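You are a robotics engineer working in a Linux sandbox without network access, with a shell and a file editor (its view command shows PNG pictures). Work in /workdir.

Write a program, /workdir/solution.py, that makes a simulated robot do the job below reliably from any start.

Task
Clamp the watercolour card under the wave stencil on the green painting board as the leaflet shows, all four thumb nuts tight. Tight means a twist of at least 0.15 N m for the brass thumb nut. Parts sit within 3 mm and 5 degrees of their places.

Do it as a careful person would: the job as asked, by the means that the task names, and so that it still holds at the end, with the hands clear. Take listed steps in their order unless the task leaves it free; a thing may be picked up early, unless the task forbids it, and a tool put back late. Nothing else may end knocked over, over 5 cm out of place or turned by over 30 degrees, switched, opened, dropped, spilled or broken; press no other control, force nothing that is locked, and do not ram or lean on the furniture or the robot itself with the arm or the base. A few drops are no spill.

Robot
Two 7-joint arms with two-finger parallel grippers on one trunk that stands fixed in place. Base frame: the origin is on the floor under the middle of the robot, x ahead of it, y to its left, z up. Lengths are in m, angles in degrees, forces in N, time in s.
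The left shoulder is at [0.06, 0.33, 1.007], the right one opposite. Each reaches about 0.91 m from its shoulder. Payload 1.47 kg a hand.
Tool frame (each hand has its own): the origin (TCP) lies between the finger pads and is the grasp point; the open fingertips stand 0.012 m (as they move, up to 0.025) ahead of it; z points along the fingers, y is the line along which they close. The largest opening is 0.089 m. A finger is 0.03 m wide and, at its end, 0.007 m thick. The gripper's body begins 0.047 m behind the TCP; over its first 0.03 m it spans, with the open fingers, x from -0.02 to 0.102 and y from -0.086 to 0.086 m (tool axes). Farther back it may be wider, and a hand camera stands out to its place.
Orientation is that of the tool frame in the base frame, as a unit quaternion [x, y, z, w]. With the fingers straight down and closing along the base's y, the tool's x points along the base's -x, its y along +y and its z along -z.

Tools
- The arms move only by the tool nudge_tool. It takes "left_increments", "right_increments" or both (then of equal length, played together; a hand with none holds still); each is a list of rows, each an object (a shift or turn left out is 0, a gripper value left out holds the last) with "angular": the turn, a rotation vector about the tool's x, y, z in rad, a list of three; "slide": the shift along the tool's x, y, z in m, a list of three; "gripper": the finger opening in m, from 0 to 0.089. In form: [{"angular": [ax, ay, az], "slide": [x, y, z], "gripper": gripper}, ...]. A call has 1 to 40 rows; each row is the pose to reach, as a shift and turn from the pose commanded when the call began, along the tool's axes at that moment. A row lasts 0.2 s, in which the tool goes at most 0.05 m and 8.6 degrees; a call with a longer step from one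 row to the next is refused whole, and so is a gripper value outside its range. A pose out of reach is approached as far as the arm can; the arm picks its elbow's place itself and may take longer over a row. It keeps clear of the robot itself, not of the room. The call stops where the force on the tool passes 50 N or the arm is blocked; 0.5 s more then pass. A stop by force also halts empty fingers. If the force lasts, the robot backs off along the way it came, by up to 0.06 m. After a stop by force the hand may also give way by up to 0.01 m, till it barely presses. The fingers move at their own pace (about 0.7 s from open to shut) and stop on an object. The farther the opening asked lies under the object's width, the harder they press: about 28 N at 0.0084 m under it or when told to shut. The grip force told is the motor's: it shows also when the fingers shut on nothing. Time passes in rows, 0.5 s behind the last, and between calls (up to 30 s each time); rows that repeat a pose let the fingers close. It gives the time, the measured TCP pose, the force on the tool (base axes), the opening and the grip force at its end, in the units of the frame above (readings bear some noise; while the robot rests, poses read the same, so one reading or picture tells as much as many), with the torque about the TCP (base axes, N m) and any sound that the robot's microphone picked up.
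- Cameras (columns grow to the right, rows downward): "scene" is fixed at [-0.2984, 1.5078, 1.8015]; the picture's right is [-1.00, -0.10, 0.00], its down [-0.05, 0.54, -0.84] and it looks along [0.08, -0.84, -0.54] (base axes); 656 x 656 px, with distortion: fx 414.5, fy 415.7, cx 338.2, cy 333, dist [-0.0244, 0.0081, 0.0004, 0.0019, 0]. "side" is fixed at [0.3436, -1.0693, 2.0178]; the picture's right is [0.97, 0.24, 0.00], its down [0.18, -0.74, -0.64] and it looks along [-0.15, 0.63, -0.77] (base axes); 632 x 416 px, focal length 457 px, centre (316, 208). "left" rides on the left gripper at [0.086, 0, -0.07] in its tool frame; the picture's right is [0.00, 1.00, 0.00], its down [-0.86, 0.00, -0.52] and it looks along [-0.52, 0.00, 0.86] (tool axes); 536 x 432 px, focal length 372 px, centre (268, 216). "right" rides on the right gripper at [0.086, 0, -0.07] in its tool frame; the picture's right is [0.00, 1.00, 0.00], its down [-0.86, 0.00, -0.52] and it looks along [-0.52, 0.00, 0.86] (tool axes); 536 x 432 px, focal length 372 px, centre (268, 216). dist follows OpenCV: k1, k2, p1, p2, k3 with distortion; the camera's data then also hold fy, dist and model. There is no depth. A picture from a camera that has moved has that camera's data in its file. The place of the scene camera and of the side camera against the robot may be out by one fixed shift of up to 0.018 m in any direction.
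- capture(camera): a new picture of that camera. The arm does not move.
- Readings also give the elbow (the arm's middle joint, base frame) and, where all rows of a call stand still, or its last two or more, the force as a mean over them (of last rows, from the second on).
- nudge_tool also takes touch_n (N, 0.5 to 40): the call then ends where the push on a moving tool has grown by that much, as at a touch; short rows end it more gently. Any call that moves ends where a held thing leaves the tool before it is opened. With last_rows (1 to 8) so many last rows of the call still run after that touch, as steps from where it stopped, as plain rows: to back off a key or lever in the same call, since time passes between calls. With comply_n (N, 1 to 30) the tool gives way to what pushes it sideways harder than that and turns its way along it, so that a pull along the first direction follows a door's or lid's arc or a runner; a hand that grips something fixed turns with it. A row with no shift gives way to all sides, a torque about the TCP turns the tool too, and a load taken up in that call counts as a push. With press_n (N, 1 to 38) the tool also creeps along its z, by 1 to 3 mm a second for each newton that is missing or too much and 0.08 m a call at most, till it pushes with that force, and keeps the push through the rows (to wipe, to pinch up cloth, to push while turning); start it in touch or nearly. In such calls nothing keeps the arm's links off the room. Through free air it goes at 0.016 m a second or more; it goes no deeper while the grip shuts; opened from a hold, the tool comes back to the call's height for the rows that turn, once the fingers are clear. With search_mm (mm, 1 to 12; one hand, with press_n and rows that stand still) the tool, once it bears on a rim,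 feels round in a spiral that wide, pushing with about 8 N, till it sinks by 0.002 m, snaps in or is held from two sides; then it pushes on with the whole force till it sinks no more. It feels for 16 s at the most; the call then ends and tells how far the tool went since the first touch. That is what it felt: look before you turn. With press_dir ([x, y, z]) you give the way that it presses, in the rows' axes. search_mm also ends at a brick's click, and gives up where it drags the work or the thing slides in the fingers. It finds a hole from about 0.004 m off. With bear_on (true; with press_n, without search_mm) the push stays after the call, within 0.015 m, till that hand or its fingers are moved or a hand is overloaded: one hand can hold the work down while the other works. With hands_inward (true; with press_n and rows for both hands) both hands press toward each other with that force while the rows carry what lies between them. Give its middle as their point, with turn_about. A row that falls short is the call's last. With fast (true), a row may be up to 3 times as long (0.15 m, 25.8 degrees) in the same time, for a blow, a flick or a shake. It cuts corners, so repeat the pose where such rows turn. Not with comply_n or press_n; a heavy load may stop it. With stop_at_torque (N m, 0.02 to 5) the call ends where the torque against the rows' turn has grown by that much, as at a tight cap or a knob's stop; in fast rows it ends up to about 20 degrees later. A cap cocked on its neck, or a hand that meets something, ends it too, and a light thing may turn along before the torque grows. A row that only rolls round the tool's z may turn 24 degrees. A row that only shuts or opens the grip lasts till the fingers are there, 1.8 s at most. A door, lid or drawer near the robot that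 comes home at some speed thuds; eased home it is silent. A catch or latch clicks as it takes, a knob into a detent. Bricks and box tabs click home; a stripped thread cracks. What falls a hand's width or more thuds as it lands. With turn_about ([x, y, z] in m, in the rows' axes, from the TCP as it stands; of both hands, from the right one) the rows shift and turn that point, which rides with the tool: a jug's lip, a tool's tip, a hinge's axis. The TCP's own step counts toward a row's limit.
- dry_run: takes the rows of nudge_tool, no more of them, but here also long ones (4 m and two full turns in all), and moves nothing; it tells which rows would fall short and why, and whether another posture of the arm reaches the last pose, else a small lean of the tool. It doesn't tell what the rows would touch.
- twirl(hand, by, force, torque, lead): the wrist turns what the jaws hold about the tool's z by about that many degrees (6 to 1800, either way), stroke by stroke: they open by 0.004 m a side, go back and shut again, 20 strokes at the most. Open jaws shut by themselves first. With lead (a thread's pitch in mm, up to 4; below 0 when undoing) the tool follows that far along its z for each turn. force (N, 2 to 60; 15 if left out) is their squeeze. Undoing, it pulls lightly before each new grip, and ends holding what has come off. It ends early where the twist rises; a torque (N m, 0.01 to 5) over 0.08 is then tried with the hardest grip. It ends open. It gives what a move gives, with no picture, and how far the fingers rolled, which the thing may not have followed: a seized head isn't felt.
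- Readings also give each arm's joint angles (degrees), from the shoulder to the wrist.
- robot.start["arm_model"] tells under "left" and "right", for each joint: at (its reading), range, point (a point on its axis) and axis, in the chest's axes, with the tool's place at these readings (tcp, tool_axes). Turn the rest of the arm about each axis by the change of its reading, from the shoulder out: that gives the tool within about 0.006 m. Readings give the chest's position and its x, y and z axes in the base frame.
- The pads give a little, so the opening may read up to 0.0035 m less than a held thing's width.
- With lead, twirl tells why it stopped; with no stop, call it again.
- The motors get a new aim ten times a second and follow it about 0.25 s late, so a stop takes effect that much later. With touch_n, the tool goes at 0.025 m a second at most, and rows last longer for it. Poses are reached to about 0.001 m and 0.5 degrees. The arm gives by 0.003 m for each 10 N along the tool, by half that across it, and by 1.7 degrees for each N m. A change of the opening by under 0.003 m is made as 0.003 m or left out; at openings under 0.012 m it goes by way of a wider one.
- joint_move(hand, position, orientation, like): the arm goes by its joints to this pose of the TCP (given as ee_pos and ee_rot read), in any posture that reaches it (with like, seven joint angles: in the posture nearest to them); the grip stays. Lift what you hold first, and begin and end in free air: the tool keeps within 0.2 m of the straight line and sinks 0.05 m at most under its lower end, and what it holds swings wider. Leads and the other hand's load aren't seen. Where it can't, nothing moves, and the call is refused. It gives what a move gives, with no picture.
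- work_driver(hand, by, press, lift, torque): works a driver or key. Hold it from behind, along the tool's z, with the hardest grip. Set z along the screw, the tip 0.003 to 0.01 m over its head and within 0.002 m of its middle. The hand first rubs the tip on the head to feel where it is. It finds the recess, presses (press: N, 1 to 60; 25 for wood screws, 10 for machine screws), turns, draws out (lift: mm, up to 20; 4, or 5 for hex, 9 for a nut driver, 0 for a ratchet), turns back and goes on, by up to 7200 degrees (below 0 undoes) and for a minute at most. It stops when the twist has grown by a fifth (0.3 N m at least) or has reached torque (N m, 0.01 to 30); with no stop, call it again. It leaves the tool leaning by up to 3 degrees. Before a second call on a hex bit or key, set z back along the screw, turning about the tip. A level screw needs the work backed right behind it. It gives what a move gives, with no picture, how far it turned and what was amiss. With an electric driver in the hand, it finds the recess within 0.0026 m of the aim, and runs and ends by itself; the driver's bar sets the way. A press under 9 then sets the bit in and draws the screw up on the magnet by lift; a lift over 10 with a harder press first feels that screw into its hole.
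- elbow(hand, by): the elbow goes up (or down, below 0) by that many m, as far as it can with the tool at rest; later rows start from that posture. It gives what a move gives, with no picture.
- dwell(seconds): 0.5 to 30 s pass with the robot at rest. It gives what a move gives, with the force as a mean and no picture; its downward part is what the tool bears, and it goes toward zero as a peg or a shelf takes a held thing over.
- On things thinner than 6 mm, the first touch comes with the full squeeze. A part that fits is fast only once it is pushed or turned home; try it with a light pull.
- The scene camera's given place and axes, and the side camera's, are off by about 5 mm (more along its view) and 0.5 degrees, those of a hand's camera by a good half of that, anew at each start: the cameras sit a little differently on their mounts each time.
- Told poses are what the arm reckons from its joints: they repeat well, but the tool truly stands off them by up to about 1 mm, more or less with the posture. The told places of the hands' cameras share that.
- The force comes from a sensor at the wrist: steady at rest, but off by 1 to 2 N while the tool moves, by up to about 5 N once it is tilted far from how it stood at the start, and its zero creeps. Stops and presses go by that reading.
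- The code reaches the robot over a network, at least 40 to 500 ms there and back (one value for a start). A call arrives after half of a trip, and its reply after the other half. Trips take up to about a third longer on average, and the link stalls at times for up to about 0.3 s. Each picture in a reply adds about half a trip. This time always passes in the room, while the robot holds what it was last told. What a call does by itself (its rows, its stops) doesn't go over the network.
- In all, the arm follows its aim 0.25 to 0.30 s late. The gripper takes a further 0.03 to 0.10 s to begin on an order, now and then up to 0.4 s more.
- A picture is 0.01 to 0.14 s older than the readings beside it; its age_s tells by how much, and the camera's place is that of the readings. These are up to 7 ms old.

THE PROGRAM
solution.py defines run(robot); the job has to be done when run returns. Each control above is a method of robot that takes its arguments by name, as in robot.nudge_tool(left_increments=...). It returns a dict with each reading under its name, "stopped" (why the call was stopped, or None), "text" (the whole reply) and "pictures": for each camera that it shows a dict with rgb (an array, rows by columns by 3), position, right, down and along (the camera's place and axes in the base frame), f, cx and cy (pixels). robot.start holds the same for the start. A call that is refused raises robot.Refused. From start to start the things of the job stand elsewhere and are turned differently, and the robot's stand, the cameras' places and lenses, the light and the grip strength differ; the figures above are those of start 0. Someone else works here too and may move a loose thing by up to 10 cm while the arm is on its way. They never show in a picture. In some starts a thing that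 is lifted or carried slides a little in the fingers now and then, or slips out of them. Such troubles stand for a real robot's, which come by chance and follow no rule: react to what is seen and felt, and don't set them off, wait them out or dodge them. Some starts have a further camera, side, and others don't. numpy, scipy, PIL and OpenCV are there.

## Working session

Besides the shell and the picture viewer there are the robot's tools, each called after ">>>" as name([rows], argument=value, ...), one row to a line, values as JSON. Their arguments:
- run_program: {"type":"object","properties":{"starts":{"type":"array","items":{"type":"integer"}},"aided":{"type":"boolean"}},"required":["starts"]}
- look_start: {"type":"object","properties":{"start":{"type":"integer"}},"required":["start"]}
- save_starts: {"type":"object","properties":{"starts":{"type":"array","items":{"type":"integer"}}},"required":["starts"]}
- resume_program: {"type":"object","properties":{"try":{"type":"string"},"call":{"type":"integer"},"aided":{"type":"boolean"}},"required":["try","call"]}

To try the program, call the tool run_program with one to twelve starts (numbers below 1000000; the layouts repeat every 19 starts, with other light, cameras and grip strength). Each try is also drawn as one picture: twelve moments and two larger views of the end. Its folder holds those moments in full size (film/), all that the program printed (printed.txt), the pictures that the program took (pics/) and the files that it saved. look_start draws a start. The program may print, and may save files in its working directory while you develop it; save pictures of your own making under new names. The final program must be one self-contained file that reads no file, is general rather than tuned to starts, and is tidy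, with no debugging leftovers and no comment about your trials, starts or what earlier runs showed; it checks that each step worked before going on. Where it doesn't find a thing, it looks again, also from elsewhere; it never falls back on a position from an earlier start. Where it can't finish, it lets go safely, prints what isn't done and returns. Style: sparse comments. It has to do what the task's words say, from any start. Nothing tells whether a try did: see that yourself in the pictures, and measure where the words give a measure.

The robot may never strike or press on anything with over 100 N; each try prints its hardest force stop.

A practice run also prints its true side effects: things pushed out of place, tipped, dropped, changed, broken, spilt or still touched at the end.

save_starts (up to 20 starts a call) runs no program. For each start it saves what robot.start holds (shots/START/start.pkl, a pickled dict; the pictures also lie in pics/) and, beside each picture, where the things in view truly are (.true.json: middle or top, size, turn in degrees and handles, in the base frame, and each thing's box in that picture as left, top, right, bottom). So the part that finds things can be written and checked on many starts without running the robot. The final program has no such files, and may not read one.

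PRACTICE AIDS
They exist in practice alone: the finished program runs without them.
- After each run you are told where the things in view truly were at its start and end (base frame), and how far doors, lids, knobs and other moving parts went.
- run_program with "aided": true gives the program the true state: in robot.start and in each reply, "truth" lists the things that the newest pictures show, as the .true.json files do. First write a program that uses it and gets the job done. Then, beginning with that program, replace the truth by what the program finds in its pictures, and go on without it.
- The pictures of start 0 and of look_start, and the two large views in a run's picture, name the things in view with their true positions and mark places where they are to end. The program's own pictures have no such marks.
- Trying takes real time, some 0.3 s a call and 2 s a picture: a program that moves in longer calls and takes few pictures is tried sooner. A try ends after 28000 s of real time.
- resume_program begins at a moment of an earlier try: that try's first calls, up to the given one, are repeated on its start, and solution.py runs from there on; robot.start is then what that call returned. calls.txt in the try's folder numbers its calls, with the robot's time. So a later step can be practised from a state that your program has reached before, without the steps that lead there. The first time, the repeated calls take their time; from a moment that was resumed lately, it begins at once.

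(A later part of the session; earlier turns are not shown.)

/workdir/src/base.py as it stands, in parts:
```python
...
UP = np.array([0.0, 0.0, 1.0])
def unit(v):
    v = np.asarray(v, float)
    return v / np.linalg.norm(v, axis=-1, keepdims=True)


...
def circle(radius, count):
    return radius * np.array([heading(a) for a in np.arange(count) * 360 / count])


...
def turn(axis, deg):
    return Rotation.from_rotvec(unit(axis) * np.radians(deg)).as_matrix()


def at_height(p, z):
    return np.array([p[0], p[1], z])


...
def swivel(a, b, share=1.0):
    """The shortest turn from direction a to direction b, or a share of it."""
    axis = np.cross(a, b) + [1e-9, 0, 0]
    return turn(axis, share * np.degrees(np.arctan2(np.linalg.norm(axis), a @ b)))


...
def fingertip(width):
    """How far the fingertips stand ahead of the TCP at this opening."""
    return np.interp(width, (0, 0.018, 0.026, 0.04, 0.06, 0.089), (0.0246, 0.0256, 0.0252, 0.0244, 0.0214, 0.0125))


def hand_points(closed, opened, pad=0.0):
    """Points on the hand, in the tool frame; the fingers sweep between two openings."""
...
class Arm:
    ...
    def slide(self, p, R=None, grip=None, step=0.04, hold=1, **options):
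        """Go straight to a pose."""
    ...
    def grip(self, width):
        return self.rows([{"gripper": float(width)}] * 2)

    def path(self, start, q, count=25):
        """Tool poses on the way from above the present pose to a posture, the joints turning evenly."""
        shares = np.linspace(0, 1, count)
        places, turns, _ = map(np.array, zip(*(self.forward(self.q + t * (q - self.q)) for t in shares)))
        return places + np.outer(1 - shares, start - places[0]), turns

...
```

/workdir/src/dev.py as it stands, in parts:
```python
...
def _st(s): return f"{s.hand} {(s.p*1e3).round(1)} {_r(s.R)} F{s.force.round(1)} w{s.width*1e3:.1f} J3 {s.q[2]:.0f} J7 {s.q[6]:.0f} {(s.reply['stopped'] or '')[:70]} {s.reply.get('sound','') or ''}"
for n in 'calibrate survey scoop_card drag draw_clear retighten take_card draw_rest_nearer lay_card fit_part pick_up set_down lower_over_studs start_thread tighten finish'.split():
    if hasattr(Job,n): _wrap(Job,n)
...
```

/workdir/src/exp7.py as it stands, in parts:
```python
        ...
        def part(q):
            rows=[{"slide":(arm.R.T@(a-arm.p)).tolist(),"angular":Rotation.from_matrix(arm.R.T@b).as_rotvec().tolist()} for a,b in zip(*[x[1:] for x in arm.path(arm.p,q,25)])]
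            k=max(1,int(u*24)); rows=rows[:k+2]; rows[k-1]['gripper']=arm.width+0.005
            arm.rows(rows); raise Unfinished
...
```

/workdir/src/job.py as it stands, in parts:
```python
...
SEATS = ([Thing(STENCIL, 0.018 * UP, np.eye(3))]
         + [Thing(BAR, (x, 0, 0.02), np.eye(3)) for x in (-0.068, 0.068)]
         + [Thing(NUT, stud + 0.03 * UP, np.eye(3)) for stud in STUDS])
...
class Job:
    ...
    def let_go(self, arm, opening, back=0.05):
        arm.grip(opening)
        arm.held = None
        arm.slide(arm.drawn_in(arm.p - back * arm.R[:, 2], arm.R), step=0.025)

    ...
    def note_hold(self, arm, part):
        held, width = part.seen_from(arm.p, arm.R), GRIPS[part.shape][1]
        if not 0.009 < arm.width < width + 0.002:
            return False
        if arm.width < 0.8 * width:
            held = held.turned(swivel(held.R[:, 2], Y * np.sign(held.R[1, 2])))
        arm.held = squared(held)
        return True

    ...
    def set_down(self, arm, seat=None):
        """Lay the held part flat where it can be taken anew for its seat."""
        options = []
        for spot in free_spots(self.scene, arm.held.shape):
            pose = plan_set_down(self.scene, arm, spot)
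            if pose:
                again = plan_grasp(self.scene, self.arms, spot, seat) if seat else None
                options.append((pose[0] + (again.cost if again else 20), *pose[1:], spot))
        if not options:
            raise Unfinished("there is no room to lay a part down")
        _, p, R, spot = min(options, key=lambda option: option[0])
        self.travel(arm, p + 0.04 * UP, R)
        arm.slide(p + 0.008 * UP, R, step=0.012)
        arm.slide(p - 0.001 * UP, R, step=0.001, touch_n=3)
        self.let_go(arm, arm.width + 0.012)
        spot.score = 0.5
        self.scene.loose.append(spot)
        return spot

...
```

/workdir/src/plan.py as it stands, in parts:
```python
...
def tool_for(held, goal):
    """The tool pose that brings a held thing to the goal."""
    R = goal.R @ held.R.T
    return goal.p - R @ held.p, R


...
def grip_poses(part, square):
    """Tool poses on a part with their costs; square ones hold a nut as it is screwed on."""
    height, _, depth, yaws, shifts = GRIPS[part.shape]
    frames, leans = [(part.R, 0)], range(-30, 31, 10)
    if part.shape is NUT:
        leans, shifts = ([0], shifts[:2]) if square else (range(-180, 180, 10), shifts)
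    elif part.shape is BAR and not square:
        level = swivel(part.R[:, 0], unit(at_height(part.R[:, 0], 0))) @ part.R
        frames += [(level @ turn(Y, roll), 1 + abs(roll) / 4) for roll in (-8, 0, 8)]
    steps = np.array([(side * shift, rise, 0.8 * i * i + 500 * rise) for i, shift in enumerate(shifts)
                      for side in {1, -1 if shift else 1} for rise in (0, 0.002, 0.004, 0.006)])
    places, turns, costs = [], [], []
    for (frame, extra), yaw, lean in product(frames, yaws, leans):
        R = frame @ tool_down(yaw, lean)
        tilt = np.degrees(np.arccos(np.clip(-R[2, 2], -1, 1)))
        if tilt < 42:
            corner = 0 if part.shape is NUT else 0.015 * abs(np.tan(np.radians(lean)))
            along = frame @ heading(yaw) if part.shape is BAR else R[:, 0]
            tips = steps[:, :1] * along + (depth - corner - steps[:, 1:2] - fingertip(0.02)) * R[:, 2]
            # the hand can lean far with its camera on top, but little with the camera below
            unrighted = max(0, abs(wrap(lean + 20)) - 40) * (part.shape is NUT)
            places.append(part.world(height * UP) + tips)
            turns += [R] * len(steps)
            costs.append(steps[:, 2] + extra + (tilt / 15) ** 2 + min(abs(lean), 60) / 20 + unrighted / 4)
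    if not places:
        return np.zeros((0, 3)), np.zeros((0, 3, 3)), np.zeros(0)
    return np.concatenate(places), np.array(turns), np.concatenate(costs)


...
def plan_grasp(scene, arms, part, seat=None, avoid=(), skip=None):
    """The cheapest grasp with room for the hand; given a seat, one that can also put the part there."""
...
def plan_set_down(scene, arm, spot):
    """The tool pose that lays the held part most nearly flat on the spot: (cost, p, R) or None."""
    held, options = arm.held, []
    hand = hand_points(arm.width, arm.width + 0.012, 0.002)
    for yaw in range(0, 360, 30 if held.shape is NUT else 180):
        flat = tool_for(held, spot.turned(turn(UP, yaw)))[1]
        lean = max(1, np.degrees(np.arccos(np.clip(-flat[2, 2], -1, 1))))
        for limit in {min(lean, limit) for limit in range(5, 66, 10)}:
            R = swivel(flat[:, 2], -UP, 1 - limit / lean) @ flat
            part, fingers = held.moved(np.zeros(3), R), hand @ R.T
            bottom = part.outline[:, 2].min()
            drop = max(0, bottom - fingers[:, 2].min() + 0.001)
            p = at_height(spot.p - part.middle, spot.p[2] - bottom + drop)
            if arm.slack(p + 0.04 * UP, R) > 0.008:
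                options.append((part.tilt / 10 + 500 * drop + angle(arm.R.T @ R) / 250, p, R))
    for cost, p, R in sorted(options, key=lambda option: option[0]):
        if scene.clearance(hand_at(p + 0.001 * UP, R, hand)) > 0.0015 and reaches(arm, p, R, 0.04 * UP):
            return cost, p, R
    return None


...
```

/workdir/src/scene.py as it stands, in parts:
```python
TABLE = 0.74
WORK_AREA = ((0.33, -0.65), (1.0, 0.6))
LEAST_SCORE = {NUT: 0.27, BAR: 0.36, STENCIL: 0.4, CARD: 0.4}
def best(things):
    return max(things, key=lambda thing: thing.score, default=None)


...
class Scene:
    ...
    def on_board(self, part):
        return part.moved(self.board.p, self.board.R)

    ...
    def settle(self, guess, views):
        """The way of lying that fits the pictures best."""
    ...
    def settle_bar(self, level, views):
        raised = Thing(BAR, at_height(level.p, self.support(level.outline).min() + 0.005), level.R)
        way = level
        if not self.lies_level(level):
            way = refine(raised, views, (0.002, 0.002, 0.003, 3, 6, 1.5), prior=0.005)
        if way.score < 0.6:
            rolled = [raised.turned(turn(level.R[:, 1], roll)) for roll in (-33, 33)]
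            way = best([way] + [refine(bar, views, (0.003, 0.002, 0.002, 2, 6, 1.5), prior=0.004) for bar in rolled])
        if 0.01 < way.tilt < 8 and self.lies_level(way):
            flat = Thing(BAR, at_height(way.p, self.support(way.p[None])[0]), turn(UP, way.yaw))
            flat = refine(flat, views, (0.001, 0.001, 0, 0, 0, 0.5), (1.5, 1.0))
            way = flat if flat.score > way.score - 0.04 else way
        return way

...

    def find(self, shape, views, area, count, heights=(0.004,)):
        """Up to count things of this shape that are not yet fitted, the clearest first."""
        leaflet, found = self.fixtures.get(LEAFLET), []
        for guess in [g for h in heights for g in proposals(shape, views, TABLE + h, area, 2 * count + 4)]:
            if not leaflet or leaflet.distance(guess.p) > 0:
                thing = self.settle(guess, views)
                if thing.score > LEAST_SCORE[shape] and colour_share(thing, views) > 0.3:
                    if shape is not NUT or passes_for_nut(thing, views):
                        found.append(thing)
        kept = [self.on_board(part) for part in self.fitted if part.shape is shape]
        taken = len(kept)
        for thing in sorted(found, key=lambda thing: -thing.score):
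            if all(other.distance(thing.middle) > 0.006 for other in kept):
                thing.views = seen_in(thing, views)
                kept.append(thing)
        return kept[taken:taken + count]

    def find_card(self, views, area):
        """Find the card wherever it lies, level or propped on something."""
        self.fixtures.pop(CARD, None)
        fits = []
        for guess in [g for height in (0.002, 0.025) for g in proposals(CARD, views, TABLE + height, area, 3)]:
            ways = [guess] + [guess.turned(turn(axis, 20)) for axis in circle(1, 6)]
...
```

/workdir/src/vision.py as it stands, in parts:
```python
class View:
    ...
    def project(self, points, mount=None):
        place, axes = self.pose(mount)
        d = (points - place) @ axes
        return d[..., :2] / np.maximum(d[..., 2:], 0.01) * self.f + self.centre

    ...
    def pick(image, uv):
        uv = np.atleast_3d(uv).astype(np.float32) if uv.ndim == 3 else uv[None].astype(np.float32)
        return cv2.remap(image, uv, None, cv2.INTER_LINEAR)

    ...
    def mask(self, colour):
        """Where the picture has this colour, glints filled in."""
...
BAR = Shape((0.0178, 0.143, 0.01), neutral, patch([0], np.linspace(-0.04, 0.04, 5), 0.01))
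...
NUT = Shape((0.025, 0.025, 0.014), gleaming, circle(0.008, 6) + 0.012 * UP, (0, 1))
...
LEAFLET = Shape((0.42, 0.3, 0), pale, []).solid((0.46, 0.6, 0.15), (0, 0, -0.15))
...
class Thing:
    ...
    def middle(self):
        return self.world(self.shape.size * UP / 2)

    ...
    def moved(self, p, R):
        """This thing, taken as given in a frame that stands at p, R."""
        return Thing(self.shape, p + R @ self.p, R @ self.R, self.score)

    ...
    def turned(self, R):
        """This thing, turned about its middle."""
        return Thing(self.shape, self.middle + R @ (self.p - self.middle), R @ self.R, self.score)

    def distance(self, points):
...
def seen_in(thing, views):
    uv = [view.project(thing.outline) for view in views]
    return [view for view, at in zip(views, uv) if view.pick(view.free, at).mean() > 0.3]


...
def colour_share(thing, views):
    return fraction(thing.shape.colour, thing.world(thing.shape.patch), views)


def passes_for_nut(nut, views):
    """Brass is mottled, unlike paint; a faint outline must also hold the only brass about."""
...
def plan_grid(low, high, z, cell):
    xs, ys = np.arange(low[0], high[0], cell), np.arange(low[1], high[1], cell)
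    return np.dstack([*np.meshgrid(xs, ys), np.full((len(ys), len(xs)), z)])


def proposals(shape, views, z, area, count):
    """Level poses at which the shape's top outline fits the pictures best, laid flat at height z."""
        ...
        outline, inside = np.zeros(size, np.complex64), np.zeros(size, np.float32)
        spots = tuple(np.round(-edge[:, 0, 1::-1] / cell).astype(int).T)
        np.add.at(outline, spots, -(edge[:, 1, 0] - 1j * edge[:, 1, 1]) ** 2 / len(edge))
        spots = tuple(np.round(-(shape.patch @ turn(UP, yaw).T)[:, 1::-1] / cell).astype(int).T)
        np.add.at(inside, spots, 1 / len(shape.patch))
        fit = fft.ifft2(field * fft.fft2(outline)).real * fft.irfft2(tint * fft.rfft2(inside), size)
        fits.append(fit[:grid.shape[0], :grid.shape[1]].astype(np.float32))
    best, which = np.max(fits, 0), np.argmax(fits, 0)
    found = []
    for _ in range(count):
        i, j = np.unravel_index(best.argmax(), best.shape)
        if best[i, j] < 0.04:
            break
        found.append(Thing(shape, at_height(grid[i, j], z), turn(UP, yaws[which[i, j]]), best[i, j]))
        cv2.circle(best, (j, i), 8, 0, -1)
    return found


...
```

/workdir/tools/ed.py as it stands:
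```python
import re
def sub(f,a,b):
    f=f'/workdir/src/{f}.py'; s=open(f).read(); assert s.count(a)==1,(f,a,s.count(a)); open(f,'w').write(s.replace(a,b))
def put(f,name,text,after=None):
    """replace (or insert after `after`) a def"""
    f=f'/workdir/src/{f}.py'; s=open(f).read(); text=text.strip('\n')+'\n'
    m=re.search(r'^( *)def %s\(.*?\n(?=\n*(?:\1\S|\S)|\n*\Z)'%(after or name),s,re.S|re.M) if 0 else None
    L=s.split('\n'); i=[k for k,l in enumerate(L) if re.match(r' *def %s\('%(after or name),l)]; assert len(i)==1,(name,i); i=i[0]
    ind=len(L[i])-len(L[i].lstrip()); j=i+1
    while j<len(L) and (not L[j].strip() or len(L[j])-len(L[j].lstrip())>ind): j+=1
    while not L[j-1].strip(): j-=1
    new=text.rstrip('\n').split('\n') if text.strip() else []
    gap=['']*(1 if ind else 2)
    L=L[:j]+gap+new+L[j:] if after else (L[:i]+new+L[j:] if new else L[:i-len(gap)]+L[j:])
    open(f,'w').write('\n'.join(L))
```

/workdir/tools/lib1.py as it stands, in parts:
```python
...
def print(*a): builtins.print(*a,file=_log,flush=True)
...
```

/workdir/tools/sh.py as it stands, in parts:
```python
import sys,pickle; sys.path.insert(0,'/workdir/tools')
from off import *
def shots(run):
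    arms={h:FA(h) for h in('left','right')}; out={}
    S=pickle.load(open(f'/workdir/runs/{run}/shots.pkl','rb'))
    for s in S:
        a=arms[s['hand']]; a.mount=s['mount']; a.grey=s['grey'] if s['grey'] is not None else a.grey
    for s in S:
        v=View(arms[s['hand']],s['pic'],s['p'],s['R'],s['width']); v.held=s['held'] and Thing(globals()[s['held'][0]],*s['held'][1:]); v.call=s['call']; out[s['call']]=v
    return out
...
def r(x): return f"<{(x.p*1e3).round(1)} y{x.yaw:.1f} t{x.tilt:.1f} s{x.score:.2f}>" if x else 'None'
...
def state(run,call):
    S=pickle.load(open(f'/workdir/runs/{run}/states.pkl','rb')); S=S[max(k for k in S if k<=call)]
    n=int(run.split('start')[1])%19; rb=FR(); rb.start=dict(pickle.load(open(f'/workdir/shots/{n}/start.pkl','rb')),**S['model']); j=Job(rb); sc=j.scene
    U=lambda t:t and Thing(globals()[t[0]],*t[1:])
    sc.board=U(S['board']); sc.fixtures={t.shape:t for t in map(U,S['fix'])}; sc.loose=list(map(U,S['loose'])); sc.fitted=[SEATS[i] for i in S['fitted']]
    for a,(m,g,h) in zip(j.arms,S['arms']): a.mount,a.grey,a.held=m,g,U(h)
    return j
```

View /workdir/view/a.png

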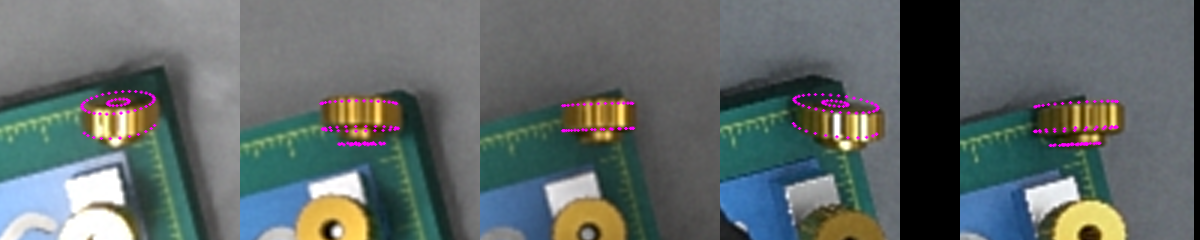

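```bash
cd /workdir; cat > /tmp/e.py <<'E'
import sys; sys.path.insert(0,'/workdir/tools')
from ed import *
put('vision','x','''
def brass_spots(views, z, area, count):
    """Places at which all the pictures show brass, however a nut may lie there."""
    grid = plan_grid(*area, z + 0.007, 0.003)
    hits, seen = 0, 0.3
    for view in views:
        uv = view.project(grid)
        free = view.pick(view.free, uv)
        hits, seen = hits + free * view.pick(view.mask(brass), uv), seen + free
    cover = cv2.GaussianBlur(hits / seen, (0, 0), 2)
    return [Thing(NUT, at_height(grid[i, j], z), np.eye(3)) for i, j in peaks(cover, count, 0.35, 7)]


def peaks(image, count, least, radius):
    for _ in range(count):
        i, j = np.unravel_index(image.argmax(), image.shape)
        if image[i, j] < least:
            break
        yield i, j
        cv2.circle(image, (j, i), radius, 0, -1)
''',after='proposals')
sub('vision','''    found = []
    for _ in range(count):
        i, j = np.unravel_index(best.argmax(), best.shape)
        if best[i, j] < 0.04:
            break
        found.append(Thing(shape, at_height(grid[i, j], z), turn(UP, yaws[which[i, j]]), best[i, j]))
        cv2.circle(best, (j, i), 8, 0, -1)
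    return found
''','''    return [Thing(shape, at_height(grid[i, j], z), turn(UP, yaws[which[i, j]]), best[i, j])
            for i, j in peaks(best, count, 0.04, 8)]
''')
put('scene','find','''
    def find(self, shape, views, area, count, heights=(0.004,)):
        """Up to count things of this shape that are not yet fitted, the clearest first."""
        leaflet, found = self.fixtures.get(LEAFLET), []
        kept = [self.on_board(part) for part in self.fitted if part.shape is shape]
        guesses = [guess for h in heights for guess in proposals(shape, views, TABLE + h, area, 2 * count + 4)]
        if shape is NUT:
            guesses += [guess for h in heights for guess in brass_spots(views, TABLE + h, area, 12)]
        for guess in guesses:
            known = [thing for thing in kept + found if shape is NUT and thing.score > 0.55]
            if all(np.linalg.norm((thing.middle - guess.p)[:2]) > 0.012 for thing in known):
                if not leaflet or leaflet.distance(guess.p) > 0:
                    thing = self.settle(guess, views)
                    if thing.score > LEAST_SCORE[shape] and colour_share(thing, views) > 0.3:
                        found += [thing] if shape is not NUT or passes_for_nut(thing, views) else []
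        taken = len(kept)
        for thing in sorted(found, key=lambda thing: -thing.score):
            if all(other.distance(thing.middle) > 0.006 for other in kept):
                thing.views = seen_in(thing, views)
                kept.append(thing)
        return kept[taken:taken + count]
''')
sub('scene','''            known = [thing for thing in kept + found if shape is NUT and thing.score > 0.55]
            if all(np.linalg.norm((thing.middle - guess.p)[:2]) > 0.012 for thing in known):
                if not leaflet or leaflet.distance(guess.p) > 0:
                    thing = self.settle(guess, views)
                    if thing.score > LEAST_SCORE[shape] and colour_share(thing, views) > 0.3:
                        found += [thing] if shape is not NUT or passes_for_nut(thing, views) else []
''','''            known = kept + [thing for thing in found if thing.score > 0.62] if shape is NUT else []
            if leaflet and leaflet.distance(guess.p) < 0:
                continue
            if all(np.linalg.norm((thing.middle - guess.p)[:2]) > 0.012 for thing in known):
                thing = self.settle(guess, views)
                if thing.score > LEAST_SCORE[shape] and colour_share(thing, views) > 0.3:
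                    if shape is not NUT or passes_for_nut(thing, views):
                        found.append(thing)
''')
sub('scene','''            rolled = [raised.turned(turn(level.R[:, 1], roll)) for roll in (-33, 33)]
''','''            rolled = [raised.turned(turn(level.R[:, 1], roll)) for roll in (-33, 33, 90)]
''')
sub('plan','''        level = swivel(part.R[:, 0], unit(at_height(part.R[:, 0], 0))) @ part.R
        frames += [(level @ turn(Y, roll), 1 + abs(roll) / 4) for roll in (-8, 0, 8)]
''','''        frames = [(part.R @ turn(Y, side + roll), (roll / 10) ** 2 + 8 * (side % 180 > 0))
                  for side in (0, 90, 180, 270) for roll in range(-32, 33, 8)]
''')
put('plan','squared','''
def on_edge(held):
    return abs(held.R[1, 2]) > 0.7


def squared(held):
    """A held part as the pads square it up and centre it."""
    if held.shape is BAR:
        along = unit(held.R[:, 1] * [1, 0, 1])
        top = Y if on_edge(held) else np.cross(Y, along) * np.sign(along[0])
        held = held.turned(np.column_stack([np.cross(along, top), along, top]) @ held.R.T)
    elif not on_edge(held):
        held = held.turned(swivel(held.R[:, 2], unit(held.R[:, 2] * [1, 0, 1])))
        if held.shape is NUT:
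            held = held.turned(swivel(held.R[:, 0], Y))
    return held.moved(-held.middle[1] * Y, np.eye(3))
''')
sub('plan','''    """The tool pose that lays the held part most nearly flat on the spot: (cost, p, R) or None."""
    held, options = arm.held, []
    hand = hand_points(arm.width, arm.width + 0.012, 0.002)
    for yaw in range(0, 360, 30 if held.shape is NUT else 180):
        flat = tool_for(held, spot.turned(turn(UP, yaw)))[1]
''','''    """The tool pose that lays the held part most nearly flat on the spot: (cost, p, R) or None."""
    held, options, rolls = arm.held, [], [0]
    hand = hand_points(arm.width, arm.width + 0.012, 0.002)
    if held.shape is BAR and on_edge(held):
        hand, rolls = np.vstack([hand, hand_points(0.036, 0.09) - 0.008 * UP]), (-90, 90)
    for yaw, roll in product(range(0, 360, 30 if held.shape is NUT else 180), rolls):
        flat = tool_for(held, spot.turned(turn(UP, yaw) @ turn(spot.R[:, 1], roll)))[1]
''')
sub('plan','options.append((part.tilt / 10 + 500 * drop','options.append(((lean - limit) / 10 + 500 * drop')
sub('job','''        if arm.width < 0.8 * width:
            held = held.turned(swivel(held.R[:, 2], Y * np.sign(held.R[1, 2])))
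''','''        narrow = arm.width < 0.8 * width
        if narrow or part.shape is BAR:
            axis = held.R[:, 2 if narrow else 0]
            held = held.turned(swivel(axis, Y * np.sign(axis[1])))
''')
sub('job','''        self.let_go(arm, arm.width + 0.012)
        spot.score = 0.5
''','''        if arm.held.shape is BAR and on_edge(arm.held):
            self.topple(arm, spot)
        self.let_go(arm, arm.width + 0.012)
        spot.score = 0.5
''')
put('job','x','''
    def topple(self, arm, spot):
        """Push over a bar that stands on its edge between the fingers."""
        arm.grip(0.036)
        arm.slide(at_height(arm.p, spot.p[2] + 0.014 + fingertip(0.036)))
        arm.slide(arm.p + 0.026 * arm.R[:, 1], step=0.003)
        spot.p += at_height(0.014 * arm.R[:, 1], 0)
''',after='set_down')
E
python3 /tmp/e.py; sed -i "s/'calibrate survey scoop_card /'calibrate survey topple scoop_card /" src/dev.py; cat > /tmp/a.py <<'E'
import sys,glob; sys.path.insert(0,'/workdir/tools')
from sh import *
run='027_start89'; V=shots(run); views=list(V.values())[-9:]; sc=state(run,626).scene; sc.loose=[]; t0=time.time()
print([r(t) for t in sc.find(NUT,views,WORK_AREA,2,(0.004,0.02))],time.time()-t0)
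run='027_start93'; V=shots(run); views=[V[k] for k in V if 202<k<=234]; sc=state(run,234).scene; sc.loose=[]
print([r(t) for t in sc.find(BAR,views,WORK_AREA,1,(0.004,0.02))])
done=set()
for d in sorted(glob.glob('/workdir/runs/02[267]_start*')):
    run=d.split('/')[-1]; n=int(run.split('start')[1])%19
    if n in done: continue
    done.add(n); j=state(run,100); sc=j.scene
    for b in sc.loose:
        if b.shape is BAR and b.tilt>4:
            g=plan_grasp(sc,j.arms,b); s=plan_grasp(sc,j.arms,b,SEATS[1])
            print(run,n,r(b),'roll %.0f'%np.degrees(np.arcsin(b.R[2,0])),'square',s and round(s.cost,1),'free',g and (round(g.cost,1),round(np.degrees(np.arcsin(g.R[:,1]@b.R[:,2])))))
E
python3 /tmp/a.py
```

```text
['<[630.3 -61.  770.5] y-57.6 t85.0 s0.29>'] 8.649042129516602
['<[ 618.9 -113.3  754.4] y91.2 t69.3 s0.45>']
022_start69 12 <[ 482.2 -134.5  745.5] y99.1 t4.8 s0.67> roll 2 square 1.7 free (np.float64(1.7), 0)
022_start69 12 <[ 652.5 -119.2  745.4] y105.1 t11.2 s0.63> roll -11 square 3.3 free (np.float64(3.3), 0)
022_start70 13 <[ 482.1 -252.3  746. ] y83.4 t4.3 s0.59> roll -2 square 1.6 free (np.float64(1.6), 0)
022_start72 15 <[ 494.7 -165.3  746.2] y151.9 t5.1 s0.64> roll -4 square 3.0 free (np.float64(3.0), 0)
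022_start74 17 <[537.4 -81.7 745.2] y95.4 t28.3 s0.47> roll -28 square 12.3 free (np.float64(6.1), 16)
```

```bash
cd /workdir && ls && wc -l src/*.py && cat build.sh && ls tools && ls runs 2>/dev/null | tail -20
```

```text
build.sh
pics
runs
shots
solution.py
src
start0
tools
view
  186 src/base.py
  104 src/dev.py
   13 src/exp1.py
   43 src/exp2.py
   10 src/exp3.py
    2 src/exp4.py
   26 src/exp5.py
   28 src/exp6.py
   36 src/exp7.py
  643 src/job.py
  257 src/plan.py
  159 src/scene.py
  479 src/vision.py
 1986 total
#!/bin/bash
# build.sh final | quick | dev [extra.py]
cd /workdir
cat src/base.py src/vision.py src/scene.py src/plan.py src/job.py > solution.py
if [ "$1" != final ]; then
  cat src/dev.py >> solution.py
  [ "$1" = quick ] && echo "_QUICK=True" >> solution.py || echo "_QUICK=False" >> solution.py
  [ -n "$2" ] && cat "$2" >> solution.py
fi
python3 -c "compile(open('solution.py').read(),'s','exec')" && wc -l solution.py
cal1.py
ds.py
ed.py
geo.py
layouts.py
lg
lib0.py
lib1.py
mont.py
off.py
resume
sh.py
sm
summ.py
t1.py
t10.py
t11.py
t12.py
t13.py
t14.py
t15.py
t16.py
t17.py
t18.py
t19.py
t2.py
t20.py
t21.py
t22.py
t3.py
t4.py
t5.py
t6.py
t7.py
t8.py
t9.py
024_start87
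025_start76
026_start88
026_start89
026_start90
026_start91
026_start92
026_start93
026_start94
026_start95
026_start96
026_start97
027_start89
027_start90
027_start92
027_start93
027_start94
027_start96
027_start98
027_start99
```

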